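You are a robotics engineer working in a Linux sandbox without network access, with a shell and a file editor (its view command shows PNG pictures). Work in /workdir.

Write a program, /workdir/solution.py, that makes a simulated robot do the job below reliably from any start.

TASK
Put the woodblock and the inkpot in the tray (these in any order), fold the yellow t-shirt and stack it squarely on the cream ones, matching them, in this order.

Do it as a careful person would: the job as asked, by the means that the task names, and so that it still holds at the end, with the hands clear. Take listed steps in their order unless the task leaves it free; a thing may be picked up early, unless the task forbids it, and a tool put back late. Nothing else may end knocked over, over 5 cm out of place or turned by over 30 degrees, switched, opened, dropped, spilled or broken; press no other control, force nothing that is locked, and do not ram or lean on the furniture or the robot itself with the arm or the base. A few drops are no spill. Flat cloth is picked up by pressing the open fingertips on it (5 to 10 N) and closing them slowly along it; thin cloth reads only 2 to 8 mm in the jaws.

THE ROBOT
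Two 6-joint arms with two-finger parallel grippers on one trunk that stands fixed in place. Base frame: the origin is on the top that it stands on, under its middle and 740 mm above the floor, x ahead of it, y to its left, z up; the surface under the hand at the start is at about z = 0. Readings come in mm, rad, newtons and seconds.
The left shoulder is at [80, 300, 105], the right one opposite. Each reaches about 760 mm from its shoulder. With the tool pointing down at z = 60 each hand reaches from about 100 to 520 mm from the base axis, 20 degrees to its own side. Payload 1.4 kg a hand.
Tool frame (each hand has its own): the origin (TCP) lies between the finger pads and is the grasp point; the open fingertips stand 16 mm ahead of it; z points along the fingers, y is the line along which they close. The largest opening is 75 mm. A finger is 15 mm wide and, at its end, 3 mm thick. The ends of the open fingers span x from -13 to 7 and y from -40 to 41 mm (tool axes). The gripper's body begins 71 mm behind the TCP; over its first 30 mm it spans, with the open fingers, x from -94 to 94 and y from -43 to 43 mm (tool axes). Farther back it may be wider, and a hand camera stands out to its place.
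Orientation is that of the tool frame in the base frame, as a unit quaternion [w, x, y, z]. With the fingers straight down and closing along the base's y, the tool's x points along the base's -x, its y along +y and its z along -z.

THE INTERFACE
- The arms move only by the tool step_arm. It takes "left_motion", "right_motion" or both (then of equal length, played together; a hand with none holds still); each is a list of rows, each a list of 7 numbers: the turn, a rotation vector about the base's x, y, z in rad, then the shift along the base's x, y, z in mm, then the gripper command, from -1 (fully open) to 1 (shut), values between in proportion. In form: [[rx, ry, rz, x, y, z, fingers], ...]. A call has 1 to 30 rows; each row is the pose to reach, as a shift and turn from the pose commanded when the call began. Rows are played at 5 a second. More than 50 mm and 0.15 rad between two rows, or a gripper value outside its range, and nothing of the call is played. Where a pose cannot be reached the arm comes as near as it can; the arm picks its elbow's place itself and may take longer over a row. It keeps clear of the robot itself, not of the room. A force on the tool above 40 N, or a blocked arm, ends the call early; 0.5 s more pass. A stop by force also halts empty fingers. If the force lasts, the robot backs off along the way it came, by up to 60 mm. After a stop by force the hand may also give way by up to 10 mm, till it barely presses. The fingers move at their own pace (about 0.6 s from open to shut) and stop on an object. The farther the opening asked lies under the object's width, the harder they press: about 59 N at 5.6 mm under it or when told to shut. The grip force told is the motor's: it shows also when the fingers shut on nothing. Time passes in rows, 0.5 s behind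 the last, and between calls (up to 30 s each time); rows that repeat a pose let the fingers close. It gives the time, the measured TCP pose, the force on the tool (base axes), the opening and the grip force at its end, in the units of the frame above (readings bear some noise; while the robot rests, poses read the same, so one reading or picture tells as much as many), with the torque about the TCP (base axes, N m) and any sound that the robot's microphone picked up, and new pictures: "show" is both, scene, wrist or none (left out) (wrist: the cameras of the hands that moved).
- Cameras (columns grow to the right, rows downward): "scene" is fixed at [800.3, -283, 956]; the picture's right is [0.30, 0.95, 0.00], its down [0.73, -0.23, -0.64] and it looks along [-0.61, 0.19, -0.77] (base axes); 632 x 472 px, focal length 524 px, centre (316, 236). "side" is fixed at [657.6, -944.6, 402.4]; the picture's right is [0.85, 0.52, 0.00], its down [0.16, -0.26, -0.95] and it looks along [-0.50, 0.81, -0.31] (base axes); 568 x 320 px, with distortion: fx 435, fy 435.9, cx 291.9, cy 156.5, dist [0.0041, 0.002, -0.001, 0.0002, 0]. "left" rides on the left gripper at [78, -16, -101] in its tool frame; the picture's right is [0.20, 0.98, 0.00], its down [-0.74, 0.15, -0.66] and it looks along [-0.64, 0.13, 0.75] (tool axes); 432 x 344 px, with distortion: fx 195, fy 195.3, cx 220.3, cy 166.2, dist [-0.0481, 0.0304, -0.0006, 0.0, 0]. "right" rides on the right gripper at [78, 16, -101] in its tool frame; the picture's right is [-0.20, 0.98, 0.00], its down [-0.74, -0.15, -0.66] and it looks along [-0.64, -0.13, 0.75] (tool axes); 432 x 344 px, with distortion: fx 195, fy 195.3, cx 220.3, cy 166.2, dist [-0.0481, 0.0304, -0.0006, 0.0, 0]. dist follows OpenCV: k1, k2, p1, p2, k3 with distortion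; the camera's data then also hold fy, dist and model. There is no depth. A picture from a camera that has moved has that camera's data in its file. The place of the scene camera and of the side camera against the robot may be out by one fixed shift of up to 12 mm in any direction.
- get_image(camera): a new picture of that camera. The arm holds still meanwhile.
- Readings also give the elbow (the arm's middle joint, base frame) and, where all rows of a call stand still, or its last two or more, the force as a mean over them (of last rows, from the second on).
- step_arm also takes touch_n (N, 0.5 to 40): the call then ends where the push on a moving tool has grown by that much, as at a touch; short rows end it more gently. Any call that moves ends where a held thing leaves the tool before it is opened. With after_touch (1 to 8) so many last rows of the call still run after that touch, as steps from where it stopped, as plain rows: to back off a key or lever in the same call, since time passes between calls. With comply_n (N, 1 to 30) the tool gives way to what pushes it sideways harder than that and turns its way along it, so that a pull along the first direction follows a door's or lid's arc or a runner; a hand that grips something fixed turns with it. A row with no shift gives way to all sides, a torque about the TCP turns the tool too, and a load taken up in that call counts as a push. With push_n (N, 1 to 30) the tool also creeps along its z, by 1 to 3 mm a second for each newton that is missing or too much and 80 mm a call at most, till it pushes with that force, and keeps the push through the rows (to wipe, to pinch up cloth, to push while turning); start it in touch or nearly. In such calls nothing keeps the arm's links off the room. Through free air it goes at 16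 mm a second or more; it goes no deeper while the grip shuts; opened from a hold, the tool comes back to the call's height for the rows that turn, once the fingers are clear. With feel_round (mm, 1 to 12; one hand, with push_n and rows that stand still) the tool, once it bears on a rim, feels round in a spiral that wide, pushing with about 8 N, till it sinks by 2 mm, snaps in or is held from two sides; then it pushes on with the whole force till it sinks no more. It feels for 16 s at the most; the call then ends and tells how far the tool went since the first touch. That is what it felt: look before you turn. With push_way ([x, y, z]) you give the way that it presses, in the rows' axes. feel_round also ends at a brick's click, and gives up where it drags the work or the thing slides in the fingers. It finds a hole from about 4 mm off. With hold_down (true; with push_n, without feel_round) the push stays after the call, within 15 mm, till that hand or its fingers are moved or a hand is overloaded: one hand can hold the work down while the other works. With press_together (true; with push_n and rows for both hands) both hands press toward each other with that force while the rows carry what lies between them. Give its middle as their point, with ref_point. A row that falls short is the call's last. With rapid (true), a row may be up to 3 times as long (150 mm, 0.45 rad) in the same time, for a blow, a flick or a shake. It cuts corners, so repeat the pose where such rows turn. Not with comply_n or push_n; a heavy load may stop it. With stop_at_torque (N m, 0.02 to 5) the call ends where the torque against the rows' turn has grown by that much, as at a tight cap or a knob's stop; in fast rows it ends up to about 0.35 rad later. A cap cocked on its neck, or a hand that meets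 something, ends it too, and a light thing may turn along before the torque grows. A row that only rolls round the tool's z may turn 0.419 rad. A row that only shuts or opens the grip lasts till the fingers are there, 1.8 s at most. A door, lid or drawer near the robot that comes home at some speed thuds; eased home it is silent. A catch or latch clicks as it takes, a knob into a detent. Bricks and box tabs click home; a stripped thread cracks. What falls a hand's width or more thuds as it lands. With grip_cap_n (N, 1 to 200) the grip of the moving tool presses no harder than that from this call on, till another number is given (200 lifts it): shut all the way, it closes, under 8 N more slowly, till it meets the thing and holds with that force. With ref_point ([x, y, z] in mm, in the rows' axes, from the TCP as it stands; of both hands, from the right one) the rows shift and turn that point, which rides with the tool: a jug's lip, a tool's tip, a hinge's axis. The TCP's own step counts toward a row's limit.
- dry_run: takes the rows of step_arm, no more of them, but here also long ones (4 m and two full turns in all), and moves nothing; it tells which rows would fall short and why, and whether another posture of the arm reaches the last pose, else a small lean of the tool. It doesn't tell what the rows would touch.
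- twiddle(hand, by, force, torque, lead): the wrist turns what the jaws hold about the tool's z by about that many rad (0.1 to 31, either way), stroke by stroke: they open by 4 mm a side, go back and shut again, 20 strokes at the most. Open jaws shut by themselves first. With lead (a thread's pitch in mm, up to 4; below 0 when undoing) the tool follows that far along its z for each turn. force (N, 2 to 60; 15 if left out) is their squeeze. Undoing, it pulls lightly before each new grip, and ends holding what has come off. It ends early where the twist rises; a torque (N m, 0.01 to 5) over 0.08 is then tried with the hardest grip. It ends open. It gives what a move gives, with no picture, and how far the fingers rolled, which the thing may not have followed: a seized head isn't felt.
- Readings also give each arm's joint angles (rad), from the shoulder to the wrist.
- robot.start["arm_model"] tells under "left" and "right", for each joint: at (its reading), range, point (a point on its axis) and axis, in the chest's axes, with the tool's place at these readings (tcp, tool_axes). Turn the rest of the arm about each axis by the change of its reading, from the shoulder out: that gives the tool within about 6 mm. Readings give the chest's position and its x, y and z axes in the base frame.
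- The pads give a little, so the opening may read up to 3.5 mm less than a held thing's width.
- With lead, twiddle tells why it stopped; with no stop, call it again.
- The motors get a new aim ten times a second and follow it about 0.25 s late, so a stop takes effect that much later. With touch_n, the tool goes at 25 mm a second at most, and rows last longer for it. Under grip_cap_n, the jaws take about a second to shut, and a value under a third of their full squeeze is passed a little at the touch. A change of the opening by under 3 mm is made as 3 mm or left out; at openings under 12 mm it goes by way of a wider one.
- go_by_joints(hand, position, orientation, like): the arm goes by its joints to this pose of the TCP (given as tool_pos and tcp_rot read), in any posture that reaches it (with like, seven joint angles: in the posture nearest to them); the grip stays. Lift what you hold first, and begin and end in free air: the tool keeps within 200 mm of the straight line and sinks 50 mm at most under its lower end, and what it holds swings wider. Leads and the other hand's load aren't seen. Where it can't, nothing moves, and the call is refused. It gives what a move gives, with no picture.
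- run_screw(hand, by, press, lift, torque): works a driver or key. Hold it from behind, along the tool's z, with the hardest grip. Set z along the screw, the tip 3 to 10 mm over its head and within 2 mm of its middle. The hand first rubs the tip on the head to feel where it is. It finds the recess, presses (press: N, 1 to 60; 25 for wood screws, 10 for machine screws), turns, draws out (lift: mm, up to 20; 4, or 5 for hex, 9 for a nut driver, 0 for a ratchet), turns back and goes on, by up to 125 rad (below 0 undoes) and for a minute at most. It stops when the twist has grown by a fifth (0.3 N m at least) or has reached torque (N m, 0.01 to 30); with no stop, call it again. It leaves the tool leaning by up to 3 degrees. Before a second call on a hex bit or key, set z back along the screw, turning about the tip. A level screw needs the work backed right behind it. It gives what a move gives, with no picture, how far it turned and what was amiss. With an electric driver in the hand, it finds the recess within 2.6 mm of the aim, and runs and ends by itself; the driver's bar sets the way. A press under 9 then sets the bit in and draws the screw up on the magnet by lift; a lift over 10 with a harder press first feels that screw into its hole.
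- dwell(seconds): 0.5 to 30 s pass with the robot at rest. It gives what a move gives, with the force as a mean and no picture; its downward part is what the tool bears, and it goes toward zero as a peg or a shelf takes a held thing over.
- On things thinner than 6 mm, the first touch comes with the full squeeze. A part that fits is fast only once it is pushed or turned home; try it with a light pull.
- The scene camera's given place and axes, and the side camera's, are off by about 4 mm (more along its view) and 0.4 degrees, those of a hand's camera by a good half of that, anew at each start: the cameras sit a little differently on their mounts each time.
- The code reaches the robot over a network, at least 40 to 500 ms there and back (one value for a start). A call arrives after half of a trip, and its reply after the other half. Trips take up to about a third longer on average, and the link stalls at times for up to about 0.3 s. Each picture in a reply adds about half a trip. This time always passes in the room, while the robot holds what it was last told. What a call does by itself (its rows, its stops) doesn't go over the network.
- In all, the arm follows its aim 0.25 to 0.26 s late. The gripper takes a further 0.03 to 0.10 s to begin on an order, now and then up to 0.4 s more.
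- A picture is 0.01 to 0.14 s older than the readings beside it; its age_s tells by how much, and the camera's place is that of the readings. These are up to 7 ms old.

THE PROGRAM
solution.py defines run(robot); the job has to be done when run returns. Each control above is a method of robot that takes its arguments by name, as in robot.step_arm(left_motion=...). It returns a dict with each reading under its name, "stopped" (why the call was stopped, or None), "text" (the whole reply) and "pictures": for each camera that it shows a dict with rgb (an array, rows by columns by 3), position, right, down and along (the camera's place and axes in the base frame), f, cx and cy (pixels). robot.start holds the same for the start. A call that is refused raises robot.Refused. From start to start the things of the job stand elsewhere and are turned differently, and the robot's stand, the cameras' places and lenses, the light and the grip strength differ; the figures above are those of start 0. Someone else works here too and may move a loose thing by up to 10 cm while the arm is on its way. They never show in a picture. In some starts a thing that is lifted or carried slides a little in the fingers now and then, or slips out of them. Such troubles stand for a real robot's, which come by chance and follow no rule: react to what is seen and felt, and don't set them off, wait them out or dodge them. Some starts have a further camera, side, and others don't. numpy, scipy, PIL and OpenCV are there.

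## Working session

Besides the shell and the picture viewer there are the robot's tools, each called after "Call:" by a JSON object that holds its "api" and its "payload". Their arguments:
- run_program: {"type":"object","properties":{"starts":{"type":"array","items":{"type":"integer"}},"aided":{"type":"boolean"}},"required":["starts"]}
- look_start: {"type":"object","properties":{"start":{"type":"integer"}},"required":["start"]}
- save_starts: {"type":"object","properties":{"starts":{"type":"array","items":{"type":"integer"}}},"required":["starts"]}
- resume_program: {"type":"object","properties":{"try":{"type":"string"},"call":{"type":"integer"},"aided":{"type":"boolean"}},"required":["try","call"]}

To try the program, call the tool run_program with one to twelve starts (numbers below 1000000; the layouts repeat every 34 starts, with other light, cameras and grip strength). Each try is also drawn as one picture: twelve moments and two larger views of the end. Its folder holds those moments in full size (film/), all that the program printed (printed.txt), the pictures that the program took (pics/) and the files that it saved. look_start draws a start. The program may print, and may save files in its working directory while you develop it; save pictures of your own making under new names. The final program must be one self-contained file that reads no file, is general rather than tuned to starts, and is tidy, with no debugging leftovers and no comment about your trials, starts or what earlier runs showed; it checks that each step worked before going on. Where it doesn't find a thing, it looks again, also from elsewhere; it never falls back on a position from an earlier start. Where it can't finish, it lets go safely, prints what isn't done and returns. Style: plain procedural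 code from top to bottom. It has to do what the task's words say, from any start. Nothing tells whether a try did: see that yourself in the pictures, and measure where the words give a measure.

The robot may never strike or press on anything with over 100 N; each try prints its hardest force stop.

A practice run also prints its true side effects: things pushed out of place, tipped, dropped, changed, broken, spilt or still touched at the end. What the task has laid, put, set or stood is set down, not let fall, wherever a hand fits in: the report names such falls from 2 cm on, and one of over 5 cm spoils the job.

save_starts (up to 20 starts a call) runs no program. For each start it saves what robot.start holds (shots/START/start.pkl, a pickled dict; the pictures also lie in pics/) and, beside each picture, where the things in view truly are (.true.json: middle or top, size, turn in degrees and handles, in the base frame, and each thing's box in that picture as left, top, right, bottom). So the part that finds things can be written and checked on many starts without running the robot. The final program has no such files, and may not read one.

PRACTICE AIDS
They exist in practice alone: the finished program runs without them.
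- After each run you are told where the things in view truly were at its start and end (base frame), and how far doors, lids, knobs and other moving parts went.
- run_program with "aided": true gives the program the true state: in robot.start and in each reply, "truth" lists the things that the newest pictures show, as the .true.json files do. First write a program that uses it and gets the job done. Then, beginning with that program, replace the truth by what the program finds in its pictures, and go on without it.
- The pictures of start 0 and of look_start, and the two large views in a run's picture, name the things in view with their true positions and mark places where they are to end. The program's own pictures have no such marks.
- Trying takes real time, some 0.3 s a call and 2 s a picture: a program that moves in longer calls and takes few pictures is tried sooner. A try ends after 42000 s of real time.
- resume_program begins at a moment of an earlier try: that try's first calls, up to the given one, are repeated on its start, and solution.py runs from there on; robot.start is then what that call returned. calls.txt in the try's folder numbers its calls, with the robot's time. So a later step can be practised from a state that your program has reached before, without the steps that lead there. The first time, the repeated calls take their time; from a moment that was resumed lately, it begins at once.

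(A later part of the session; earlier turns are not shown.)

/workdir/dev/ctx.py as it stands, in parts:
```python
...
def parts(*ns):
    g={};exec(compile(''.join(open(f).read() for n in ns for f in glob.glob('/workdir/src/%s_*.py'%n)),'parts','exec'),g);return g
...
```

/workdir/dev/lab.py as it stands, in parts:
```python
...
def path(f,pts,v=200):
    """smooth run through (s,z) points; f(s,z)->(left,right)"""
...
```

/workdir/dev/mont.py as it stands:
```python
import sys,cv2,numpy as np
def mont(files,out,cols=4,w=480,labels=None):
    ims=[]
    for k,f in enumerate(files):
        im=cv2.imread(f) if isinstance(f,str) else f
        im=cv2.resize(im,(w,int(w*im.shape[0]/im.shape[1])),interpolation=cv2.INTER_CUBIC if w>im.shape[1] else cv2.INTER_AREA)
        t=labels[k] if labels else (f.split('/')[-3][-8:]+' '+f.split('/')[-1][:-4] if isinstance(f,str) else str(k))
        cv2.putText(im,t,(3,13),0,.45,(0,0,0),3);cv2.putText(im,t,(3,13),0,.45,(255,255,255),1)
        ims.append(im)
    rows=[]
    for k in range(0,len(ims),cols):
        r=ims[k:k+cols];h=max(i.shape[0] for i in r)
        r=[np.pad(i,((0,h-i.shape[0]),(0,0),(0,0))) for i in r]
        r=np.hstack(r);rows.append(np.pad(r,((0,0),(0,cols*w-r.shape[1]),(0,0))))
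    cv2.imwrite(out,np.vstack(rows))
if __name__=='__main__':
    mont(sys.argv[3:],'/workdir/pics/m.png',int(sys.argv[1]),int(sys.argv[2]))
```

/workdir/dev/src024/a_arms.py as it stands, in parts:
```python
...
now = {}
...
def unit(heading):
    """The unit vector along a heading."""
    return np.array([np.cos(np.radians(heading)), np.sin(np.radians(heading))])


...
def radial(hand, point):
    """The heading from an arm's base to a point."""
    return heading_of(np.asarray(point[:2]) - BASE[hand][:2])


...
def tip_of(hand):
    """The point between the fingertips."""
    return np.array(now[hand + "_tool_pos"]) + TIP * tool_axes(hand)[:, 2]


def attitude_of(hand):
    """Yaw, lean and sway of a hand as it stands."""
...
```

```bash
cd /workdir/dev; head -30 t66.py t67.py t68.py t69.py | cut -c1-260
```

```text
==> t66.py <==
"""right hand: sighting error against the height read at its first side pinch, and what it caught"""
import sys;sys.path.insert(0,'/workdir/dev')
from ctx import *
np.set_printoptions(precision=1,suppress=True,linewidth=220,legacy='1.25')
g=parts('a','b','c','e');globals().update({k:v for k,v in g.items() if k[0]!='_'});R=[]
for d in sorted(x for r in sys.argv[1:] for x in glob.glob('/workdir/runs/0%s_start*'%r)):
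    run=int(d.split('/')[-1][:3]);i=int(d.split('start')[-1]);L=util.log(run,i);N=lambda k:[x for e in L for x in e.get('notes',[]) if x[0]==k]
    P=[e for e in L if e['tag']=='take_side.pinch' and e['args'].get('push_n') and 'right_motion' in e['args']];Z=[]
    for e in P: now.update({k:v for k,v in e['r'].items() if k!='cams'});Z.append((tip_of('right')[2],e['r']['right_grip_width'],attitude_of('right')[2]))
    S={x[1]:x[2] for x in N('sight')};er=S['right'][1]-S['left'][1] if len(S)==2 else np.nan
    rad=np.linalg.norm(tip_of('right')[:2]-BASE['right'][:2])
    F=[e for e in L if e['tag']=='fold_sides.carry' and 'left_tool_pos' in e['r']]
    R.append((run,i,i%34,er,Z[0][0],rad));print(run,i,i%34,'er %5.1f'%er,'rad %d'%rad,'lean %d'%attitude_of('right')[1],np.array(Z).round(1).tolist(),'hang',F[0]['r']['right_grip_width'])
R=np.array(R);Q=R[~np.isnan(R[:,3])];print(np.corrcoef(Q[:,3],Q[:,4])[0,1],np.polyfit(Q[:,4]-54,Q[:,3],1),np.std(Q[:,3]),np.std(Q[:,3]-np.polyval(np.polyfit(Q[:,4],Q[:,3],1),Q[:,4])))

==> t67.py <==
"""where the hem lies against the right hand's first side pinch"""
import sys;sys.path.insert(0,'/workdir/dev')
from ctx import *
np.set_printoptions(precision=0,suppress=True,linewidth=220,legacy='1.25')
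g=parts('a','b','c','e');globals().update({k:v for k,v in g.items() if k[0]!='_'});R=[]
for d in sorted(x for r in sys.argv[1:] for x in glob.glob('/workdir/runs/0%s_start*'%r)):
    run=int(d.split('/')[-1][:3]);i=int(d.split('start')[-1]);L=util.log(run,i);N=lambda k:[x for e in L for x in e.get('notes',[]) if x[0]==k]
    n=[n for n,e in enumerate(L) if e['tag']=='take_side.pinch' and e['args'].get('push_n') and 'right_motion' in e['args']];e=L[n[0]]
    now.update({k:v for k,v in e['r'].items() if k!='cams'});t=tip_of('right');w=e['r']['right_grip_width'];dr=3.1*(t[2]-54);sw=attitude_of('right')[2]
    k=[k for k,x in enumerate(L[:n[0]]) if k<[j for j,u in enumerate(L) if u['tag']=='take_side.pinch'][0] and util.yel(x)][-1];y=util.yel(L[k])
    P=pose([x for e in L[:k+1] for x in e['r'].get('truth') or [] if x['name'].startswith('folded') and x['centre'][2]>30][-1])
    T=in_frame(P,t)-[0,dr];C=in_frame(P,y['own_corners']);Z=np.array(y['own_corners'])[:,2];nk=in_frame(P,y['neck'])
    a,b=C[:2][np.argsort(C[:2,1])];hem=np.interp(T[1],[a[1],b[1]],[a[0],b[0]]);s=C[2:][np.argmax(C[2:,1])]
    F=[e for e in L if e['tag']=='fold_sides.carry' and 'left_tool_pos' in e['r']]
    R.append((w,run,i,i%34,F[0]['r']['right_grip_width'],len(n),*T,T[0]-nk[0],T[1]-nk[1],T[0]-hem,*(b-T),*(a-T),*(s-T),sw-dr/4.3,e['r']['right_force'][2]))
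print(*['%5s'%x for x in 'w run i lay hang n Tal Tac fromN acrN inHem hLal hLac hRal hRac slAl slAc tilt Fz'.split()])
for r in sorted(R): print('%5.1f'%r[0],*['%5.0f'%x for x in r[1:4]],'%5.1f'%r[4],*['%5.0f'%x for x in r[5:-2]],'%5.1f %5.1f'%r[-2:])

==> t68.py <==
"""right hand's read attitude call by call round its side pinch"""
import sys;sys.path.insert(0,'/workdir/dev')
from ctx import *
np.set_printoptions(precision=1,suppress=True,linewidth=220,legacy='1.25')
g=parts('a','b','c','e');globals().update({k:v for k,v in g.items() if k[0]!='_'})
for a in sys.argv[1:]:
    run,i=map(int,a.split(':'));L=util.log(run,i);n0=[n for n,e in enumerate(L) if e['tag']=='take_side.hover'][-1];print(a)
    for e in L[n0:]:
        if not e['tag'].startswith('take_side'): break
        if 'left_tool_pos' not in e['r']: continue
        now.update({k:v for k,v in e['r'].items() if k!='cams'});m=np.array(e['args'].get('right_motion',[[0]*7]))
        print('  ',e['tag'][10:],len(m),'push' if e['args'].get('push_n') else '    ','cmd turn',np.degrees(m[-1,:3]),'shift',m[-1,3:6],'tip',tip_of('right'),'att',np.array(attitude_of('right')),'F',e['r']['right_force'],'M',e['r']['right_moment'],'w',e['r']['
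e=[e for e in L if e['args'] and e['args'].get('push_n')][-1];print(e['r']['text'][:900])

==> t69.py <==
"""pinch calls: duration, width, grip force, and the width in the calls after"""
import sys;sys.path.insert(0,'/workdir/dev')
from ctx import *
R=[]
for d in sorted(x for r in sys.argv[2:] for x in glob.glob('/workdir/runs/0%s_start*'%r)):
    run=int(d.split('/')[-1][:3]);i=int(d.split('start')[-1]);L=[e for e in util.log(run,i) if 'left_tool_pos' in e['r']]
    for n,e in enumerate(L):
        if e['tag']==sys.argv[1]+'.pinch' and e['args'].get('push_n'):
            for h in('left','right'):
                if h+'_motion' in e['args']:
                    x=e['r'];extra=[l for l in x['text'].split('\n') if not l.startswith(('left','right','chest','time','truth','pic'))]
                    R.append((h,x[h+'_grip_width'],'%d %d %-5s dt %4.1f w %4.1f F %4.1f | next %s w %4.1f F %4.1f | %s %s'%(run,i,h,x['time_s']-L[n-1]['r']['time_s'],x[h+'_grip_width'],x[h+'_gripper_force'],L[n+1]['tag'][-6:],L[n+1]['r'][h+'_grip_width'],L[n+1
for r in sorted(R): print(r[2])
```

```bash
cd /workdir/dev; python3 t68.py 21:330 22:333 20:291 21:315 23:350 23:371 2>&1 | cut -c1-230; python3 t67.py 20 21 22 23 | head -24
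```

```text
21:330
   hover 8      cmd turn [-5.1 -5.2 -3.5] shift [ 63.2 344.6 -86. ] tip [353.3  45.7  83.9] att [-2.3 20.3  0.5] F [0.4, -1.7, 0.5] M [0.03, 0.01, 0.02] w 60.2 t 146.2
   pinch 3      cmd turn [-0.5  0.3 -0.1] shift [-13.5  -3.  -28.9] tip [341.9  40.3  59.5] att [-2.4 20.   0.3] F [-1.1, -2.4, 4.4] M [0.15, 0.0, -0.02] w 60.2 t 148.1
   pinch 6 push cmd turn [0. 0. 0.] shift [ 0. -0.  0.] tip [346.2  50.1  55.9] att [-2.8 22.   3. ] F [-1.0, -0.2, 10.1] M [0.0, 0.03, -0.02] w 3.1 t 151.3
   let_go 4      cmd turn [0. 0. 0.] shift [-9.4 -0.8 44.6] tip [331.4  38.3  78.5] att [-2.3 20.2 -0.4] F [-1.4, -1.8, -0.9] M [0.04, -0.02, -0.01] w 60.2 t 153.2
   pinch 2      cmd turn [0.4 0.2 0.1] shift [ 20.4   3.8 -23.5] tip [351.7  43.7  58.6] att [-2.3 20.3  0.6] F [-0.2, 1.5, 1.4] M [-0.01, -0.01, -0.01] w 60.2 t 154.4
   pinch 6 push cmd turn [0. 0. 0.] shift [0. 0. 0.] tip [355.3  48.3  55.3] att [-2.6 22.   2.9] F [-1.7, -0.3, 11.5] M [-0.02, 0.06, -0.05] w 5.9 t 162.3
22:333
   hover 8      cmd turn [-5.2 -4.8 -4. ] shift [ 42.6 340.8 -83.6] tip [332.9  41.6  88.5] att [-2.8 20.2  0.4] F [-0.6, -2.2, -1.2] M [0.06, 0.0, 0.02] w 60.1 t 123.7
   pinch 3      cmd turn [-0.4  0.2 -0.1] shift [-20.9  -0.3 -33.5] tip [311.6  42.7  66. ] att [-2.8 20.3  0.8] F [-0.3, 1.0, 7.3] M [0.13, 0.06, 0.04] w 59.8 t 125.3
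   pinch 6 push cmd turn [0. 0. 0.] shift [0. 0. 0.] tip [314.7  53.5  63.1] att [-3.4 21.7  3.8] F [-0.9, 0.8, 9.3] M [-0.07, 0.03, -0.02] w 2.9 t 129.3
   let_go 4      cmd turn [0. 0. 0.] shift [-9.3 -1.1 45. ] tip [307.6  35.8  87.9] att [-3.  21.6 -0.4] F [-1.4, -2.7, -0.1] M [0.01, -0.03, -0.03] w 59.8 t 131.2
   pinch 3      cmd turn [0.4 1.6 0.1] shift [ 16.8   4.8 -32.8] tip [320.2  45.7  65.4] att [-3.1 19.7  1.5] F [0.9, 0.0, 7.4] M [0.13, 0.05, 0.06] w 59.8 t 132.6
   pinch 6 push cmd turn [0. 0. 0.] shift [0. 0. 0.] tip [321.7  58.1  62.5] att [-3.1 20.2  5. ] F [-2.4, 0.9, 10.3] M [-0.04, 0.07, -0.02] w 5.9 t 144.7
20:291
   hover 9      cmd turn [ -5.4 -14.7  -7.2] shift [ 47.8 395.9 -87.1] tip [341.   92.5  84.5] att [-5.2 29.9  0.2] F [0.2, 0.2, 0.1] M [-0.01, 0.01, 0.02] w 60.0 t 130.0
   pinch 3      cmd turn [-0.2 -0.1 -0.1] shift [-18.3   6.8 -29.5] tip [324.1 101.7  66. ] att [-5.6 30.8  1.3] F [-1.7, -0.8, 4.3] M [0.08, 0.02, 0.02] w 59.7 t 131.4
   pinch 6 push cmd turn [0. 0. 0.] shift [0. 0. 0.] tip [328.4 110.8  63.3] att [-6.6 32.1  3.9] F [-0.4, 0.1, 8.5] M [-0.03, 0.04, -0.01] w 3.4 t 133.8
   let_go 4      cmd turn [0. 0. 0.] shift [-13.4  -0.1  43. ] tip [313.2  96.5  75.7] att [-5.6 31.5 -0.2] F [-1.3, -4.0, -1.2] M [0.02, -0.03, -0.01] w 59.7 t 135.4
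   pinch 2      cmd turn [0.3 1.5 0.1] shift [ 21.7   1.6 -20.4] tip [329.7 102.6  64.6] att [-5.3 28.9  1.6] F [-1.9, -1.4, 4.9] M [0.09, 0.06, 0.05] w 59.7 t 136.5
   pinch 6 push cmd turn [0. 0. 0.] shift [0. 0. 0.] tip [334.3 111.4  62.9] att [-6.1 30.5  3.8] F [-1.0, 0.2, 8.8] M [0.0, 0.03, 0.03] w 3.4 t 139.3
   let_go 4      cmd turn [0. 0. 0.] shift [-12.8  -0.2  43.3] tip [324.8  99.9  75.5] att [-5.7 30.2  0.2] F [0.0, 0.5, 0.3] M [0.03, -0.07, 0.02] w 59.7 t 140.9
   pinch 2      cmd turn [-0.2  0.2 -0.1] shift [ 21.8  -2.7 -20.4] tip [336.5 101.2  64.4] att [-5.3 28.4  1.8] F [-1.3, -1.1, 3.0] M [0.07, -0.01, 0.03] w 59.7 t 141.9
   pinch 6 push cmd turn [0. 0. 0.] shift [0. 0. 0.] tip [341.5 108.3  62.7] att [-5.8 30.1  4.1] F [-1.7, 0.7, 11.3] M [-0.06, 0.06, 0.0] w 5.3 t 149.8
21:315
   hover 6      cmd turn [  2.1  -4.1 -37.5] shift [ 65.4 253.8 -91.2] tip [281.6 107.7  81.8] att [ 7.1 19.6 -0.1] F [-1.5, -0.9, -0.6] M [-0.04, 0.03, -0.01] w 59.5 t 103.1
   pinch 3      cmd turn [ 0.1 -0.4  0. ] shift [ -0.   -0.1 -26.9] tip [282.8 107.1  54.6] att [ 7.1 19.7 -0.5] F [2.2, 3.9, 1.5] M [-0.05, 0.02, 0.03] w 59.5 t 104.5
   pinch 6 push cmd turn [0. 0. 0.] shift [0. 0. 0.] tip [283.9 102.9  50.3] att [ 7.9 21.1 -0.1] F [-0.4, -1.1, 8.7] M [-0.08, 0.02, 0.02] w 3.2 t 107.9
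   let_go 4      cmd turn [0. 0. 0.] shift [-8.9 -1.2 43.4] tip [275.  106.5  75. ] att [ 7.3 20.3  0.9] F [-0.4, 0.1, -0.3] M [0.02, 0.01, 0.03] w 60.2 t 109.8
   pinch 2      cmd turn [-0.9  0.2 -0.2] shift [ 18.7   3.  -20. ] tip [292.7 109.5  54.6] att [ 7.3 20.  -0.6] F [0.9, 1.5, 2.0] M [-0.04, 0.01, 0.0] w 60.3 t 110.8
   pinch 6 push cmd turn [0. 0. 0.] shift [0. 0. 0.] tip [295.2 105.8  50.7] att [ 7.6 21.3 -0.5] F [-0.2, -0.4, 11.0] M [-0.05, 0.03, -0.04] w 6.2 t 118.0
23:350
   hover 8      cmd turn [ 5.1 -4.9  3.4] shift [ 44.6 372.9 -86.7] tip [337.4  73.2  85.2] att [ 2.8 20.2  0.2] F [1.0, 1.2, 1.0] M [-0.02, 0.02, 0.03] w 59.9 t 163.1
   pinch 3      cmd turn [-0.2  0.2 -0. ] shift [-12.2   0.6 -30.2] tip [325.3  75.5  58.9] att [ 2.9 20.1 -0. ] F [0.6, 1.7, 5.8] M [0.1, 0.04, -0.04] w 59.8 t 164.5
   pinch 6 push cmd turn [0. 0. 0.] shift [0. 0. 0.] tip [328.8  82.5  57.1] att [ 2.3 22.1  2.9] F [-0.7, 0.0, 9.6] M [-0.03, 0.08, 0.0] w 3.5 t 167.8
   let_go 4      cmd turn [0. 0. 0.] shift [-9.3 -1.6 44.5] tip [316.3  72.6  76.4] att [ 2.7 20.   0.3] F [-0.6, -1.9, -0.9] M [0.04, 0.01, 0.03] w 59.5 t 169.5
   pinch 2      cmd turn [-0.3  0.  -0.1] shift [ 20.8   1.8 -21.4] tip [334.9  76.9  59.7] att [ 2.8 20.4  0.3] F [0.7, 2.7, 2.8] M [0.03, 0.03, 0.04] w 59.5 t 170.5
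   pinch 6 push cmd turn [0. 0. 0.] shift [0. 0. 0.] tip [338.6  83.1  56.4] att [ 2.5 22.   2.5] F [-0.7, -0.7, 9.6] M [-0.06, 0.07, 0.0] w 6.5 t 178.1
23:371
   hover 6      cmd turn [  1.1 -11.3 -23.6] shift [ 67.1 282.7 -91.1] tip [285.5 139.6  82.4] att [22.7 25.4  0.3] F [-1.4, -3.2, -1.7] M [0.04, 0.0, 0.0] w 60.0 t 122.0
   pinch 2      cmd turn [-0.4  0.3 -0.1] shift [ -2.5  -3.1 -21. ] tip [283.7 139.7  68.9] att [22.3 25.5  0.7] F [1.2, 3.6, 2.3] M [0.03, 0.07, 0.06] w 60.0 t 123.7
   pinch 1      cmd turn [ 4.9  2.  -0. ] shift [ 0.5 -1.2 -0.1] tip [283.6 139.8  68. ] att [21.3 26.2  5.8] F [-1.5, -0.5, 1.9] M [-0.04, -0.06, 0.01] w 60.0 t 124.8
   pinch 6 push cmd turn [0. 0. 0.] shift [0. 0. 0.] tip [288.5 137.7  65.7] att [21.2 27.6  6. ] F [-1.1, -1.3, 10.0] M [-0.11, 0.01, -0.02] w 6.8 t 132.8
time_s: 132.8
left_tool_pos: [415.8, 175.6, 66.8]
left_tcp_rot: [-0.048, -0.185, 0.896, -0.401]
left_force: [-1.4, 1.7, 7.1]
left_mean force: [-1.29, 2.58, 8.1]
left_moment: [0.18, 0.07, -0.04]
left_grip_width: 4.6
left_gripper_force: 59.9
left_joint angles: [-0.028, 0.504, 0.0, 1.688, 0.887, 0.742, 0.407]
left_elbow: [206.9, 303.9, 336.0]
right_tool_pos: [282.2, 133.5, 79.8]
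right_tcp_rot: [0.225, -0.178, 0.953, 0.095]
right_force: [-1.1, -1.3, 10.0]
right_mean force: [-0.74, -0.77, 9.68]
right_moment: [-0.11, 0.01, -0.02]
right_grip_width: 6.8
right_gripper_force: 22.6
right_joint angles: [1.124, 0.578, 0.0, 1.283, 0.848, 1.815, 0.7]
right_elbow: [131.1, -152.2, 325.9]
right joints allow a turn about the tool's z of: [1.222, -2.793]
chest position: [-0.1, -0.1, 105.0]
chest axes: [[1.0, 0.0, 0.0002], [0.0, 1.0, 0.0001], [-0.0002, -0.0001, 1.0]]
    w   run     i   lay  hang     n   Tal   Tac fromN  acrN inHem  hLal  hLac  hRal  hRac  slAl  slAc  tilt    Fz
  2.7    21   313     7   6.2     2   -58    43    56    83    15   -19    54    -3  -169    55    81  -3.5   9.9
  2.9    22   333    27   3.5     2   -56    25    47    85   -18    32    65   -13  -131    46   104  -2.8   9.3
  3.1    20   292    20   3.8     3   -39    40    67    87    24   -26    54   -11  -232    73    19   2.7   9.9
  3.1    21   330    24   3.4     2   -41    45    59    82    19   -20    56   -14  -166    11    84   1.6  10.1
  3.2    21   315     9   4.0     2   -52    43    47    92     5    -3    51    -9  -155     8    95   2.6   8.7
  3.4    20   291    19   4.9     3   -62    50    50    95   -19    38    57   -28  -144    61    99  -2.8   8.5
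  3.5    23   350    10   6.2     2   -61    54    53   104    -8    13    39   -16  -167    71    60   0.7   9.6
  3.7    22   310     4   4.4     2   -57    43    35    77     8    -6    52   -14  -196    95    75   2.5  10.7
  4.0    23   353    13   3.8     1   -60    42    59    89     2     6    60   -23  -169    44    80  -0.2   8.9
  4.0    23   359    19   3.9     1   -52    42    62    79    13   -20    49    11  -160    57    53  -0.9   8.9
  4.2    22   336    30   4.0     1   -48    42    62    82    21   -25    53    -4  -204    36    86   1.2  10.9
  4.5    23   351    11   4.4     1   -62    40    50    75   -18    11    29    69  -208    77   109   1.7  10.7
  4.9    21   339    33   4.9     1   -60    45    63    91    20   -37    39    63  -188    50   102   1.4  10.2
  5.0    23   362    22   4.7     1   -56    32    61    78    19   -41    64    35  -158    44   109  -0.5  11.7
  5.1    21   320    14   4.8     1   -53    37    67    77     7   -16    59    22  -196    63    86   0.2   9.8
  5.3    21   311     5   4.9     1   -59    34    60    78     6    -2    61   -16  -180    40   114  -0.6  11.8
  5.4    20   280     8   5.0     1   -56    51    59    99     8   -10    61    -0  -160    45    85   2.1  11.3
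  5.4    21   328    22   5.3     1   -49    41    67    81     6    -2    52   -21  -176    53    43   3.1   7.5
  5.4    23   347     7   5.1     1   -54    35    51    72    -7   -10    45    61  -149    60    57  -1.2   8.5
  5.5    22   318    12   5.2     1   -49    44    58    82     8   -14    52    12  -172    46    74   2.0  10.5
  5.6    22   337    31   5.2     1   -26    10    74    81    15    10    83   -53  -124    13    97  -4.6  11.8
  5.7    20   281     9   3.4     1   -46    50   -62    32  -102   109    43    79  -127    61    38   4.7  11.2
  5.9    23   344     4   5.5     1   -33    46    67    83    24   -16    47   -52  -173    31    72   1.9  11.4
```

```bash
cd /workdir/dev; cat > t71.py <<'E'
"""how the wrist yields in a side pinch's press, and what it caught"""
import sys;sys.path.insert(0,'/workdir/dev')
from ctx import *
np.set_printoptions(precision=1,suppress=True,linewidth=220,legacy='1.25')
g=parts('a','b','c','e');globals().update({k:v for k,v in g.items() if k[0]!='_'});R=[];h=sys.argv[1]
for d in sorted(x for r in sys.argv[2:] for x in glob.glob('/workdir/runs/0%s_start*'%r)):
    run=int(d.split('/')[-1][:3]);i=int(d.split('start')[-1]);L=[e for e in util.log(run,i) if 'left_tool_pos' in e['r']]
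    ns=[n for n,e in enumerate(L) if e['tag']=='take_side.pinch' and e['args'].get('push_n') and h+'_motion' in e['args']]
    F=[e for e in L if e['tag']=='fold_sides.carry']
    def st(n): now.update({k:v for k,v in L[n]['r'].items() if k!='cams'});return tip_of(h),np.array(attitude_of(h)),np.array(now[h+'_moment']),np.array(now[h+'_force'])
    for k,n in enumerate(ns):
        a,b=st(n-1),st(n);r=L[n]['r'];w,f=r[h+'_grip_width'],r[h+'_gripper_force'];u=unit(a[1][0]);v=unit(a[1][0]+90)
        R.append((b[1][2]-a[1][2],run,i,i%34,k+1,len(ns),w,f,w-0.048*max(55-f,0),F[0]['r'][h+'_grip_width'] if k+1==len(ns) else np.nan,a[1][0]-radial(h,a[0]),a[1][1],a[1][2],b[1][2],b[1][1]-a[1][1],(b[0]-a[0])[:2]@u,(b[0]-a[0])[:2]@v,a[0][2],b[0][2],a[3][2],b[3][2],100*a[2][:2]@u,100*b[2][:2]@u,r['time_s']-L[n-1]['r']['time_s']))
print(*['%5s'%x for x in 'dsway run i lay k n w F wc hang roll lean sw0 sw1 dlean du dv z0 z1 Fz0 Fz1 M0 M1 dt'.split()])
for r in sorted(R): print('%5.1f'%r[0],*['%5d'%x for x in r[1:6]],*['%5.1f'%x for x in r[6:]],'<<' if r[4]<r[5] or r[9]<3.65 else '')
E
python3 t71.py right 20 21 22 23
```

```text
dsway   run     i   lay     k     n     w     F    wc  hang  roll  lean   sw0   sw1 dlean    du    dv    z0    z1   Fz0   Fz1    M0    M1    dt
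 -1.8    23   349     9     1     1  13.3   1.1  10.7   6.5 -53.3  19.9  -0.8  -2.6   2.0   1.1 -11.3  53.6  55.9   0.6   0.1  -3.8  -3.6   2.9 
 -0.7    22   306     0     1     1   7.3  16.9   5.5   7.0 -57.8  20.1   1.0   0.3   1.3   1.5  -6.1  60.5  56.7   0.2  11.6   4.0  -9.1   7.4 
 -0.3    20   301    29     1     1   6.6   6.0   4.2   4.2 -58.5  19.8   0.7   0.4   1.2   1.0  -6.1  62.5  54.6   0.3  10.5   1.0 -12.2   7.5 
 -0.2    20   292    20     1     3   3.1  50.0   2.9   nan -50.2  20.1  -0.1  -0.3   1.5   2.5  -2.9  53.6  49.7   0.2   9.9   0.0  -5.0   3.2 <<
 -0.2    23   351    11     1     1   4.5  58.9   4.5   4.4 -49.5  24.8   6.8   6.6   2.1   2.2  -5.8  63.9  60.7   2.2  10.7 -11.0 -16.9   7.9 
 -0.2    21   311     5     1     1   5.3  14.3   3.3   4.9 -48.2  19.8  -0.2  -0.4   1.4   1.1  -5.4  57.0  54.2   2.2  11.8  -7.9  -6.7   7.6 
 -0.2    20   292    20     2     3   3.4  50.5   3.2   nan -49.5  20.3  -0.0  -0.2   1.4   2.7  -4.1  57.4  49.9   0.7   8.4  -1.0   3.0   3.0 <<
 -0.1    22   361    21     1     1   7.0  14.6   5.1   6.5 -47.3  20.3   0.1   0.1   0.8   1.6  -0.2  57.4  54.2   0.7   9.1   3.8  -7.4   7.7 
 -0.1    23   362    22     1     1   5.0  57.9   5.0   4.7 -64.9  20.7  -1.5  -1.6   1.3   0.5  -4.9  55.7  52.6   0.6  11.7   3.9  -9.4   7.8 
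 -0.0    20   292    20     3     3   6.0   7.7   3.7   3.8 -48.3  20.9   0.5   0.5   1.1   2.2  -4.0  65.7  49.6   1.5  11.8  -3.0  -4.0   7.7 
  0.0    22   310     4     1     2   3.7  58.0   3.7   nan -53.8  25.1   0.2   0.2   1.6   1.9  -4.6  56.4  50.8   2.0  10.7  -4.0  -1.3   3.2 <<
  0.0    21   323    17     1     1   7.0  12.9   5.0   6.2 -52.4  20.1   0.5   0.6   1.4   1.5  -4.0  55.8  53.9   5.6  10.4 -17.9  -6.9   7.5 
  0.1    21   315     9     2     2   6.2   6.6   3.9   4.0 -53.1  20.0  -0.6  -0.5   1.3   2.0  -4.0  54.6  50.7   2.0  11.0  -3.8  -4.6   7.2 
  0.1    22   331    25     1     1   6.2  18.6   4.5   4.9 -45.1  20.6   0.3   0.5   1.4   2.4  -1.4  58.5  55.3  -0.4  11.3   2.1  -3.4   7.6 
  0.1    21   327    21     1     1   6.2  17.7   4.4   4.9 -49.1  20.1   0.4   0.6   2.1   2.6  -3.3  57.5  54.3   0.8  12.3  -4.4  -8.0   8.0 
  0.2    23   371    31     1     1   6.8  22.6   5.2   6.5 -41.7  26.2   5.8   6.0   1.5   3.8  -3.8  68.0  65.7   1.9  10.0  -5.9  -9.9   8.0 
  0.3    22   310     4     2     2   4.8  58.0   4.8   4.4 -52.9  25.7   0.2   0.5   0.7   2.1  -3.4  62.3  51.3  -0.6   9.5  -2.0 -10.3   3.2 
  0.3    23   344     4     1     1   5.9   7.7   3.6   5.5 -49.1  25.1  -0.8  -0.5   2.7   4.2  -2.6  55.3  50.6   0.1  11.4  -2.0  -2.0  12.0 
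  0.4    21   320    14     1     1   5.1  55.9   5.1   4.8 -66.4  25.3  -0.0   0.3   1.9   3.8  -3.3  60.0  54.2   0.8   9.8   1.8 -14.1   3.5 
  0.4    22   336    30     1     1   4.2  55.7   4.2   4.0 -60.8  20.8   0.2   0.6   1.1   2.1  -1.5  56.6  53.2   0.2  10.9   4.3  -9.3   3.4 
  0.5    21   315     9     1     2   3.2  51.8   3.0   nan -54.2  19.7  -0.5  -0.1   1.4   0.6  -4.4  54.6  50.3   1.5   8.7  -4.7  -7.7   3.4 <<
  0.5    20   298    26     1     1   6.2  16.6   4.4   4.8 -54.9  30.8   0.7   1.2   2.1   6.1  -1.5  61.8  59.3   1.0   9.5  -5.2  -2.9   7.8 
  0.6    20   274     2     1     1   7.0  13.0   5.0   6.7 -51.9  25.1   0.1   0.7   1.9   2.2  -0.3  61.0  57.0   1.3  10.0  -1.9  -7.9   8.0 
  0.7    23   347     7     1     1   5.4  58.0   5.4   5.1 -51.9  26.5   5.9   6.6   1.2   1.9  -1.8  67.5  64.8   2.9   8.5  -6.0 -11.9   2.4 
  0.8    20   288    16     1     1   6.2  19.4   4.5   5.1 -56.7  20.6   0.4   1.2   1.2   2.2   0.1  57.4  54.8   1.3  10.0  -2.9  -7.6   7.8 
  0.9    21   309     3     1     1   6.3  17.7   4.5   4.9 -53.7  19.9  -0.1   0.8   1.7   0.7  -2.8  57.2  53.1   1.6  10.0  -6.7  -6.9   8.0 
  0.9    22   321    15     1     1   6.5  14.3   4.5   6.1 -41.9  19.8  -0.1   0.8   2.3   2.8  -0.5  57.5  55.4   2.3  11.4  -2.5  -6.0   7.7 
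  1.0    21   328    22     1     1   5.4  57.8   5.4   5.3 -63.4  20.6   0.9   1.9   1.2   1.8   2.1  56.0  52.3   1.1   7.5  -1.5  -3.4   3.0 
  1.1    23   367    27     1     1   7.2   6.7   4.9   4.4 -58.9  20.6   7.3   8.3   0.5   0.8  -1.7  67.5  65.5   3.1  11.3   1.9 -15.1   7.6 
  1.3    20   273     1     1     1   6.5  17.3   4.7   6.1 -64.5  25.3   0.4   1.7   1.9   3.5   0.6  59.1  54.7  -0.2  10.9   4.1  -8.4   7.7 
  1.3    22   324    18     1     1   6.0  44.1   5.5   5.5 -48.2  25.0   0.6   1.9   2.4   5.0   2.9  57.2  54.6   0.7  10.4  -2.0  -2.8   3.7 
  1.3    20   281     9     1     1   5.7   6.9   3.4   3.4 -52.0  20.1  -0.1   1.2   1.9   1.5   1.8  53.7  49.1   1.6  11.2  -3.0   0.4   7.8 <<
  1.3    20   278     6     1     1   7.8   8.8   5.6   7.0 -63.1  20.5   0.4   1.8   1.3   2.8   3.3  56.1  53.4   1.2  10.9  -1.4  -3.9   7.7 
  1.4    21   329    23     1     1   6.5  16.6   4.7   6.2 -58.6  20.2   0.3   1.6   1.8   3.6   1.6  57.6  54.0   0.7  10.4   4.9  -8.0   7.8 
  1.5    20   283    11     1     1   6.6  10.9   4.5   5.9 -43.7  25.0   0.7   2.2   1.9   4.9   6.3  61.9  60.2   7.9  11.1  16.3  -1.9   7.9 
  1.5    22   318    12     1     1   5.5  10.1   3.3   5.2 -53.3  19.7  -0.2   1.3   2.0   3.2   0.1  54.7  53.0   5.8  10.5  11.1  -5.7   7.8 
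  1.7    23   359    19     1     1   4.0  56.8   4.0   3.9 -67.6  30.9   4.8   6.5   1.0   2.4   3.7  66.6  64.2   2.6   8.9  -1.6  -4.6   3.0 
  1.9    21   339    33     1     1   4.9  15.2   3.0   4.9 -56.5  20.2   0.3   2.1   2.5   3.2   3.4  58.8  55.0   1.4  10.2   4.8  -6.3   7.8 
  1.9    20   282    10     1     1   7.0   6.2   4.7   4.2 -47.7  19.7   0.3   2.1   2.4   3.6   2.6  58.0  55.9   5.8  10.8  11.3  -5.2   8.6 
  1.9    20   280     8     1     1   5.4  11.7   3.3   5.0 -58.6  20.3   0.8   2.7   1.9   3.6   3.6  59.5  54.8   0.3  11.3  -1.2  -5.4   8.0 
  1.9    22   338    32     1     1   7.8  20.3   6.1   7.0 -51.9  25.4   0.6   2.6   2.5   6.5   4.5  59.6  53.2  -0.4  10.6  -0.1  -4.1   8.0 
  2.1    22   337    31     1     1   5.6  10.1   3.4   5.2 -35.8  25.7   0.5   2.6   1.9   4.6   4.6  65.7  63.9   6.1  11.8  10.5  -5.2   7.6 
  2.2    23   364    24     1     1   6.7   5.9   4.3   3.8 -56.0  20.5   0.8   3.0   1.9   3.6   3.6  59.6  55.9   1.5  11.5   2.8  -6.2   7.8 
  2.2    23   350    10     2     2   6.5   9.3   4.3   6.2 -51.1  20.4   0.3   2.5   1.6   4.1   6.1  59.7  56.4   2.8   9.6   3.1  -5.7   7.6 
  2.2    20   291    19     2     3   3.4  56.8   3.4   nan -61.5  28.9   1.6   3.8   1.5   3.7   9.1  64.6  62.9   4.9   8.8   8.4  -0.3   2.8 <<
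  2.3    21   330    24     2     2   5.9   6.4   3.6   3.4 -52.0  20.3   0.6   2.9   1.7   3.4   4.8  58.6  55.3   1.4  11.5  -1.0  -2.2   7.9 <<
  2.3    20   291    19     3     3   5.3   7.9   3.0   4.9 -60.7  28.4   1.8   4.1   1.7   4.3   7.5  64.4  62.7   3.0  11.3   7.1  -6.5   7.9 
  2.4    21   313     7     2     2   6.6  17.9   4.8   6.2 -54.9  23.8   1.6   4.0   1.6   2.7   9.3  64.9  63.0   7.7  11.3  15.0  -2.0   8.2 
  2.5    22   334    28     1     1   7.3  13.1   5.3   6.4 -62.3  20.4   0.8   3.3   1.0   2.9   8.5  62.6  58.8   0.8  12.0   4.7  -3.8   7.7 
  2.5    21   319    13     1     1   7.0  11.4   4.9   6.5 -54.2  36.0   1.2   3.7   2.9   6.5   8.8  66.9  63.1   1.0  12.5   5.3  -2.7  13.0 
  2.6    21   330    24     1     2   3.1  49.9   2.9   nan -52.8  20.0   0.3   3.0   1.9   3.9  10.0  59.5  55.9   4.4  10.1  15.0  -0.1   3.2 <<
  2.7    20   291    19     1     3   3.4  56.4   3.4   nan -62.3  30.8   1.3   3.9   1.3   3.4   9.4  66.0  63.3   4.3   8.5   7.8  -3.4   2.4 <<
  2.9    22   333    27     1     2   2.9  50.5   2.7   nan -56.5  20.3   0.8   3.8   1.4   2.5  10.9  66.0  63.1   7.3   9.3  12.7  -7.1   4.0 <<
  2.9    23   350    10     1     2   3.5  50.9   3.3   nan -51.8  20.1  -0.0   2.9   2.0   3.9   6.9  58.9  57.1   5.8   9.6  10.2  -2.6   3.3 <<
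  3.0    21   313     7     1     2   2.7  57.9   2.7   nan -55.1  25.5   1.2   4.2   1.7   3.8  12.8  66.6  64.6   3.5   9.9   9.0  -2.0   3.1 <<
  3.3    23   353    13     1     1   4.0  53.8   3.9   3.8 -54.8  31.6   3.4   6.7   1.7   4.1   8.9  65.9  63.5   4.6   8.9   8.0  -4.7   3.1 
  3.3    23   369    29     1     1   7.5  16.2   5.6   6.6 -51.3  25.4   1.4   4.7   2.1   3.5  10.7  60.0  56.4   2.4  12.1  -1.0   2.0   7.7 
  3.6    22   333    27     2     2   5.9   6.2   3.6   3.5 -56.2  19.7   1.5   5.0   0.5   0.8  12.4  65.4  62.5   7.4  10.3  12.7  -4.4  12.1 <<
```

```bash
cd /workdir/dev; python3 t69.py take_side 22 23 | cut -c1-170; python3 t71.py left 20 21 22 23 | cut -c1-150
```

```text
22 337 left  dt  4.8 w  1.8 F 60.3 | next let_go w 59.6 F  0.1 | None []
23 344 left  dt  3.7 w  2.9 F 58.1 | next let_go w 60.1 F  0.0 | None []
23 367 left  dt  3.6 w  3.4 F 50.1 | next .hover w  3.1 F 50.1 | None []
22 318 left  dt  3.5 w  4.0 F 54.4 | next .hover w  3.9 F 54.1 | None []
23 364 left  dt  4.1 w  4.1 F 50.0 | next .hover w  4.1 F 50.3 | None []
23 350 left  dt  7.8 w  4.2 F  9.8 | next .hover w  4.0 F  9.9 | None []
22 333 left  dt  4.2 w  4.4 F 49.9 | next .hover w  4.2 F 49.5 | None []
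23 347 left  dt  3.8 w  4.4 F 58.3 | next .hover w  4.1 F 58.2 | None []
23 351 left  dt  3.6 w  4.7 F 58.4 | next .hover w  4.5 F 58.7 | None []
23 344 left  dt  7.6 w  4.8 F 16.2 | next .hover w  4.6 F 15.1 | None []
22 321 left  dt  7.8 w  5.0 F 11.2 | next .hover w  5.0 F  9.6 | None []
22 337 left  dt  7.8 w  5.0 F  8.6 | next .hover w  5.0 F  8.1 | None []
23 359 left  dt  8.0 w  5.2 F 12.6 | next .hover w  5.0 F 11.1 | None []
23 353 left  dt  7.8 w  5.7 F 12.2 | next .hover w  5.4 F  9.8 | None []
22 336 left  dt  8.0 w  5.9 F  7.1 | next .hover w  3.7 F 55.2 | None []
22 331 left  dt  7.4 w  6.0 F  5.0 | next .hover w  3.9 F 50.7 | None []
22 310 left  dt  7.6 w  6.5 F 15.3 | next .hover w  5.8 F 10.9 | None []
22 334 left  dt  7.8 w  6.7 F  9.6 | next .hover w  7.0 F 10.0 | None []
23 371 left  dt  7.7 w  6.8 F  8.1 | next .hover w  4.6 F 60.4 | None []
23 349 left  dt  7.8 w  6.9 F  8.7 | next .hover w  6.8 F  8.6 | None []
22 306 left  dt 11.7 w  7.0 F 12.1 | next .hover w  6.5 F  9.1 | None []
23 362 left  dt  8.2 w  7.0 F 17.0 | next .hover w  6.1 F 12.4 | None []
22 361 left  dt  7.9 w  7.2 F 24.1 | next .hover w  7.0 F 22.5 | None []
22 338 left  dt  8.4 w  7.3 F 25.1 | next .hover w  7.0 F 23.7 | None []
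22 324 left  dt  7.9 w  7.4 F 23.0 | next .hover w  7.0 F 19.9 | None []
23 369 left  dt  8.1 w  7.5 F 12.9 | next .hover w  7.2 F 11.4 | None []
22 333 right dt  4.0 w  2.9 F 50.5 | next let_go w 59.8 F  0.2 | None []
23 350 right dt  3.3 w  3.5 F 50.9 | next let_go w 59.5 F  0.0 | None []
22 310 right dt  3.2 w  3.7 F 58.0 | next let_go w 59.8 F  0.0 | None []
23 353 right dt  3.1 w  4.0 F 53.8 | next .carry w  3.8 F 54.0 | None []
23 359 right dt  3.0 w  4.0 F 56.8 | next .carry w  3.9 F 56.7 | None []
22 336 right dt  3.4 w  4.2 F 55.7 | next .carry w  4.0 F 55.7 | None []
23 351 right dt  7.9 w  4.5 F 58.9 | next .carry w  4.4 F 59.4 | None []
22 310 right dt  3.2 w  4.8 F 58.0 | next .carry w  4.4 F 57.9 | None []
23 362 right dt  7.8 w  5.0 F 57.9 | next .carry w  4.7 F 57.7 | None []
23 347 right dt  2.4 w  5.4 F 58.0 | next .carry w  5.1 F 58.0 | None []
22 318 right dt  7.8 w  5.5 F 10.1 | next .carry w  5.2 F  8.8 | None []
22 337 right dt  7.6 w  5.6 F 10.1 | next .carry w  5.2 F  6.9 | None []
22 333 right dt 12.1 w  5.9 F  6.2 | next .carry w  3.5 F 49.8 | None []
23 344 right dt 12.0 w  5.9 F  7.7 | next .carry w  5.5 F  5.8 | None []
22 324 right dt  3.7 w  6.0 F 44.1 | next .carry w  5.5 F 41.8 | None []
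22 331 right dt  7.6 w  6.2 F 18.6 | next .carry w  4.9 F 50.6 | None []
22 321 right dt  7.7 w  6.5 F 14.3 | next .carry w  6.1 F 11.2 | None []
23 350 right dt  7.6 w  6.5 F  9.3 | next .carry w  6.2 F  8.1 | None []
23 364 right dt  7.8 w  6.7 F  5.9 | next .carry w  3.8 F 50.3 | None []
23 371 right dt  8.0 w  6.8 F 22.6 | next .carry w  6.5 F 18.4 | None []
22 361 right dt  7.7 w  7.0 F 14.6 | next .carry w  6.5 F 11.5 | None []
23 367 right dt  7.6 w  7.2 F  6.7 | next .carry w  4.4 F 50.0 | None []
22 306 right dt  7.4 w  7.3 F 16.9 | next .carry w  7.0 F 15.2 | None []
22 334 right dt  7.7 w  7.3 F 13.1 | next .carry w  6.4 F  8.4 | None []
23 369 right dt  7.7 w  7.5 F 16.2 | next .carry w  6.6 F 11.9 | None []
22 338 right dt  8.0 w  7.8 F 20.3 | next .carry w  7.0 F 16.1 | None []
23 349 right dt  2.9 w 13.3 F  1.1 | next .pinch w  6.8 F 21.3 | stopped in row 5 (right hand): the held thing left the tool; the commanded pose is now the measured one [
dsway   run     i   lay     k     n     w     F    wc  hang  roll  lean   sw0   sw1 dlean    du    dv    z0    z1   Fz0   Fz1    M0    M1    dt
 -3.7    22   361    21     1     1   7.2  24.1   5.7   6.7  42.3   9.7   0.2  -3.4   2.4   3.6 -11.1  58.7  53.8   1.2   9.7   3.4  -6.5   7.9 
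 -3.5    22   324    18     1     1   7.4  23.0   5.9   7.0  33.2   4.7   0.3  -3.2   1.5   0.9 -10.8  55.3  50.5   1.4  10.9  -1.3  -5.3   7.9 
 -2.7    22   338    32     1     1   7.3  25.1   5.9   7.0  26.7  19.8  -0.2  -2.9   2.6   4.8  -9.3  56.9  54.1   1.4   9.8   2.0  -4.2   8.4 
 -2.5    20   283    11     1     1   6.2   8.4   4.0   4.2  36.0  15.4  -0.1  -2.6   2.3   3.4  -4.6  58.0  53.3   1.2  11.3   0.8   6.4  12.0 
 -2.5    21   315     9     1     1   5.9   7.9   3.6   5.5  33.8   5.1   0.0  -2.5   1.1   1.8  -6.2  56.6  51.6   0.8   9.4   5.3  -1.5   7.6 
 -2.4    22   337    31     2     2   5.0   8.6   2.8   5.0  42.2   5.0   0.0  -2.4   3.1  12.6  -6.6  60.0  12.7   0.6  10.5   0.4   1.0   7.8 
 -2.4    20   292    20     1     1   5.8  10.6   3.7   5.3  35.6  20.1  -0.0  -2.4   2.1   3.7  -5.9  56.4  54.1   6.1  11.7  -4.1   3.9   7.9 
 -2.4    20   274     2     1     1   7.2  14.8   5.3   6.1  28.3  20.2   0.2  -2.2   2.6   4.9  -5.3  57.0  54.9   4.6  11.6  -4.0   1.2   8.1 
 -2.3    22   318    12     1     1   4.0  54.4   4.0   3.9  32.2  15.3  -0.2  -2.5   1.5   2.4  -7.2  60.8  56.7   1.7  10.9   1.1   3.4   3.5 
 -2.0    23   353    13     1     1   5.7  12.2   3.6   5.4  25.6  10.1   0.2  -1.8   2.3   2.5  -2.7  57.8  50.3   0.4  11.1   1.0   3.0   7.8 
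 -2.0    23   344     4     2     2   4.8  16.2   2.9   4.6  28.1  24.7  -0.8  -2.8   3.4   8.3  -6.7  58.4  50.9   0.0  11.1  -1.0   4.1   7.6 
 -2.0    23   344     4     1     2   2.9  58.1   2.9   nan  26.9  25.1   0.0  -2.0   3.0   6.1  -8.0  55.3  50.5   1.4  11.2  -2.0   0.0   3.7 <<
 -2.0    23   351    11     1     1   4.7  58.4   4.7   4.5  34.0  20.0  -0.0  -2.1   2.8   5.0  -7.6  58.1  54.6   3.7   9.6  -4.9   0.6   3.6 
 -2.0    22   306     0     1     1   7.0  12.1   4.9   6.5  28.4  11.4  -0.4  -2.4   2.8   3.3  -1.2  66.2  54.7  -1.2  11.6  -4.0   3.0  11.7 
 -1.9    22   336    30     1     1   5.9   7.1   3.6   3.7  25.8  20.6  -0.2  -2.1   2.3   4.8  -3.3  59.8  57.3   3.5  10.6   1.1   1.9   8.0 
 -1.9    22   331    25     1     1   6.0   5.0   3.6   3.8  36.9  14.6   0.3  -1.6   2.8   3.8  -3.8  54.9  50.7   1.1   9.3   5.1   2.7   7.4 
 -1.8    22   337    31     1     2   1.8  60.3   1.8   nan  41.3   4.6   0.3  -1.5   2.6   6.4  -5.3  53.5  12.6   0.3   9.4   0.0   2.3   4.8 <<
 -1.8    20   298    26     1     1   8.2  21.7   6.6   7.8  24.5   9.3   0.3  -1.4   2.5   2.4  -4.7  55.1  52.0   2.7  10.9  -4.2  -0.1   7.9 
 -1.8    23   359    19     1     1   5.2  12.6   3.2   5.0  21.5  14.6   0.1  -1.7   3.1   4.0  -4.3  55.8  52.2   1.7  10.6   0.6   2.5   8.0 
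 -1.6    22   333    27     1     1   4.4  49.9   4.2   4.2  30.8  20.8  -0.3  -1.9   2.2   4.3  -2.8  57.9  55.2   3.6   9.4   1.8   6.7   4.2 
 -1.6    21   309     3     1     1   4.9  11.5   2.8   4.8  23.1  35.2  -0.1  -1.7   4.6   9.6  -5.4  62.1  60.7   6.3  10.2  -5.9   5.5   7.8 
 -1.6    23   367    27     1     1   3.4  50.1   3.2   3.1  26.9  20.1   0.3  -1.3   3.1   5.0  -2.6  57.7  55.6   4.6   9.1   1.5   5.2   3.6 <<
 -1.6    21   328    22     1     1   3.7  57.3   3.7   3.4  20.4  25.2  -0.1  -1.6   3.0   7.4  -3.7  54.3  50.9   2.5   7.8  -4.4  -4.4   3.0 <<
 -1.5    22   310     4     1     1   6.5  15.3   4.6   5.8  25.9  20.0  -0.1  -1.6   3.4   5.4  -5.6  57.5  51.1   0.2  10.8  -1.1   3.7   7.6 
 -1.4    22   321    15     1     1   5.0  11.2   2.9   5.0  39.7  10.2  -0.4  -1.8   1.7   0.8  -0.7  60.2  50.9   0.2  11.7   4.5   4.0   7.8 
 -1.4    20   273     1     1     1   7.5  20.6   5.8   7.0  20.3  20.7   0.1  -1.3   2.7   5.6  -1.4  57.6  55.0   1.0   9.5  -5.9   0.4   8.0 
 -1.4    20   288    16     1     1   4.8  14.0   2.8   3.9  30.4  20.3  -0.2  -1.6   2.9   5.3  -1.6  56.4  49.5   0.5  10.2   3.1   2.7   7.8 
 -1.3    21   327    21     1     1   5.5  59.0   5.5   5.1  41.0  10.1   0.0  -1.3   1.2   1.5  -2.3  58.0  54.7   0.9  10.3  -0.7   8.5   2.8 
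 -1.3    20   301    29     1     1   7.0   9.0   4.8   4.5  16.9  25.2  -0.2  -1.5   4.4  10.8  -3.0  62.1  58.4   2.3  10.5  -3.0  -0.3   7.7 
 -1.3    20   278     6     1     1   5.9  16.5   4.1   4.4  26.9  19.9   0.0  -1.3   2.6   5.0  -2.3  54.8  51.1   1.4  10.2   8.2   7.2   7.8 
 -1.3    23   369    29     1     1   7.5  12.9   5.5   7.2  23.5  20.4  -0.1  -1.4   2.3   3.8  -2.3  59.5  56.9   3.0  10.8  -2.4   2.1   8.1 
 -1.2    20   291    19     1     1   6.5  22.3   4.9   4.9  23.0  15.2  -0.2  -1.4   2.5   4.6  -1.6  56.5  52.4   2.1  10.8   0.8   4.6   8.5 
 -1.2    21   330    24     1     1   4.5  50.6   4.3   4.2  30.4  20.0   0.0  -1.2   2.7   3.9  -0.4  56.2  54.9   5.3   9.7   7.8  -1.1   3.8 
 -1.2    23   364    24     1     1   4.1  50.0   3.9   4.1  26.7  20.1   0.1  -1.1   2.7   3.7  -4.0  58.0  54.7   2.4   8.5   5.9  -2.1   4.1 
 -1.2    20   280     8     1     1   5.6   8.1   3.3   5.2  24.8  15.0   0.1  -1.0   2.6   3.1  -3.5  58.0  52.7  -0.7   9.7  -2.2   5.3   7.5 
 -1.2    23   362    22     1     1   7.0  17.0   5.2   6.1  20.2  19.6   0.0  -1.2   3.7   6.7  -5.4  56.7  51.0   1.8  10.8  -0.4   1.8   8.2 
 -1.0    21   311     5     1     1   4.2  58.7   4.2   3.9  32.5  19.8   0.1  -1.0   2.1   3.2   0.3  55.7  53.0   4.3  11.0  13.5   9.3   3.4 
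 -1.0    21   329    23     1     1   5.9   8.7   3.7   5.7  24.9  25.1   0.2  -0.8   3.0   6.2  -1.8  57.7  54.1   2.2  10.5   3.9   3.0   7.5 
 -1.0    23   349     9     1     1   6.9   8.7   4.7   6.3  34.8   4.6  -0.2  -1.2   1.3   0.3  -0.4  55.4  52.7   5.4   9.9  -2.3  10.3   7.8 
 -0.9    21   319    13     1     1   7.2  14.1   5.2   6.6  25.1   9.6  -0.0  -0.9   2.4   3.4  -1.1  52.8  50.5   3.6  11.3   2.9   0.9   8.5 
 -0.7    21   323    17     1     1   5.4   6.1   3.1   3.4  37.2  10.0   0.4  -0.2   1.5   0.3   3.5  55.7  51.4   1.5  11.4   7.1   3.1   7.7 <<
 -0.6    21   339    33     1     1   5.8   7.1   3.5   3.8  26.7  15.4  -0.0  -0.6   2.0   2.3   1.8  56.4  50.7  -1.3  10.9   2.3   4.6   7.4 
 -0.6    23   347     7     1     1   4.4  58.3   4.4   4.1  28.9  15.3  -0.2  -0.8   2.0   2.6   1.9  59.7  55.1   0.8   8.7   1.0   3.0   3.8 
 -0.5    21   313     7     1     1   6.6  21.3   5.0   6.2  30.8  14.4   0.3  -0.2   2.3   1.7   3.0  56.4  55.0   5.3  11.2   9.0  10.0  12.0 
 -0.5    22   334    28     1     1   6.7   9.6   4.5   4.2  26.6  15.3  -0.1  -0.5   1.7   2.1   1.9  55.8  51.7   1.5  11.0   3.6   1.2   7.8 
 -0.4    20   281     9     1     1   8.2  16.1   6.3   6.8  33.3   4.1   0.6   0.2   1.3  -0.4   2.0  56.5  53.8   4.3  10.2  -3.9   6.9   7.8 
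 -0.4    20   282    10     1     1   6.7  12.3   4.7   5.9  33.9  14.8   0.4   0.0   1.7   1.2   2.5  53.6  52.1   2.2   9.5   2.9  10.8   8.3 
 -0.3    23   350    10     1     1   4.2   9.8   2.0   4.0  31.7  10.1  -0.3  -0.6   2.0   1.2  -0.9  58.5  51.7  -1.0   9.9  -2.0   4.2   7.8 
  0.2    23   371    31     1     1   6.8   8.1   4.5   4.6  42.6   0.5  -0.2  -0.0   0.2  -1.7   4.7  63.7  51.9   1.0  11.0   1.7   7.8   7.7 
  0.3    21   320    14     1     1   3.4  55.6   3.4   3.3  20.4  15.1   0.0   0.4   1.7   1.8   4.9  56.5  53.9   2.0   9.1   4.5   8.6   3.6 <<
```

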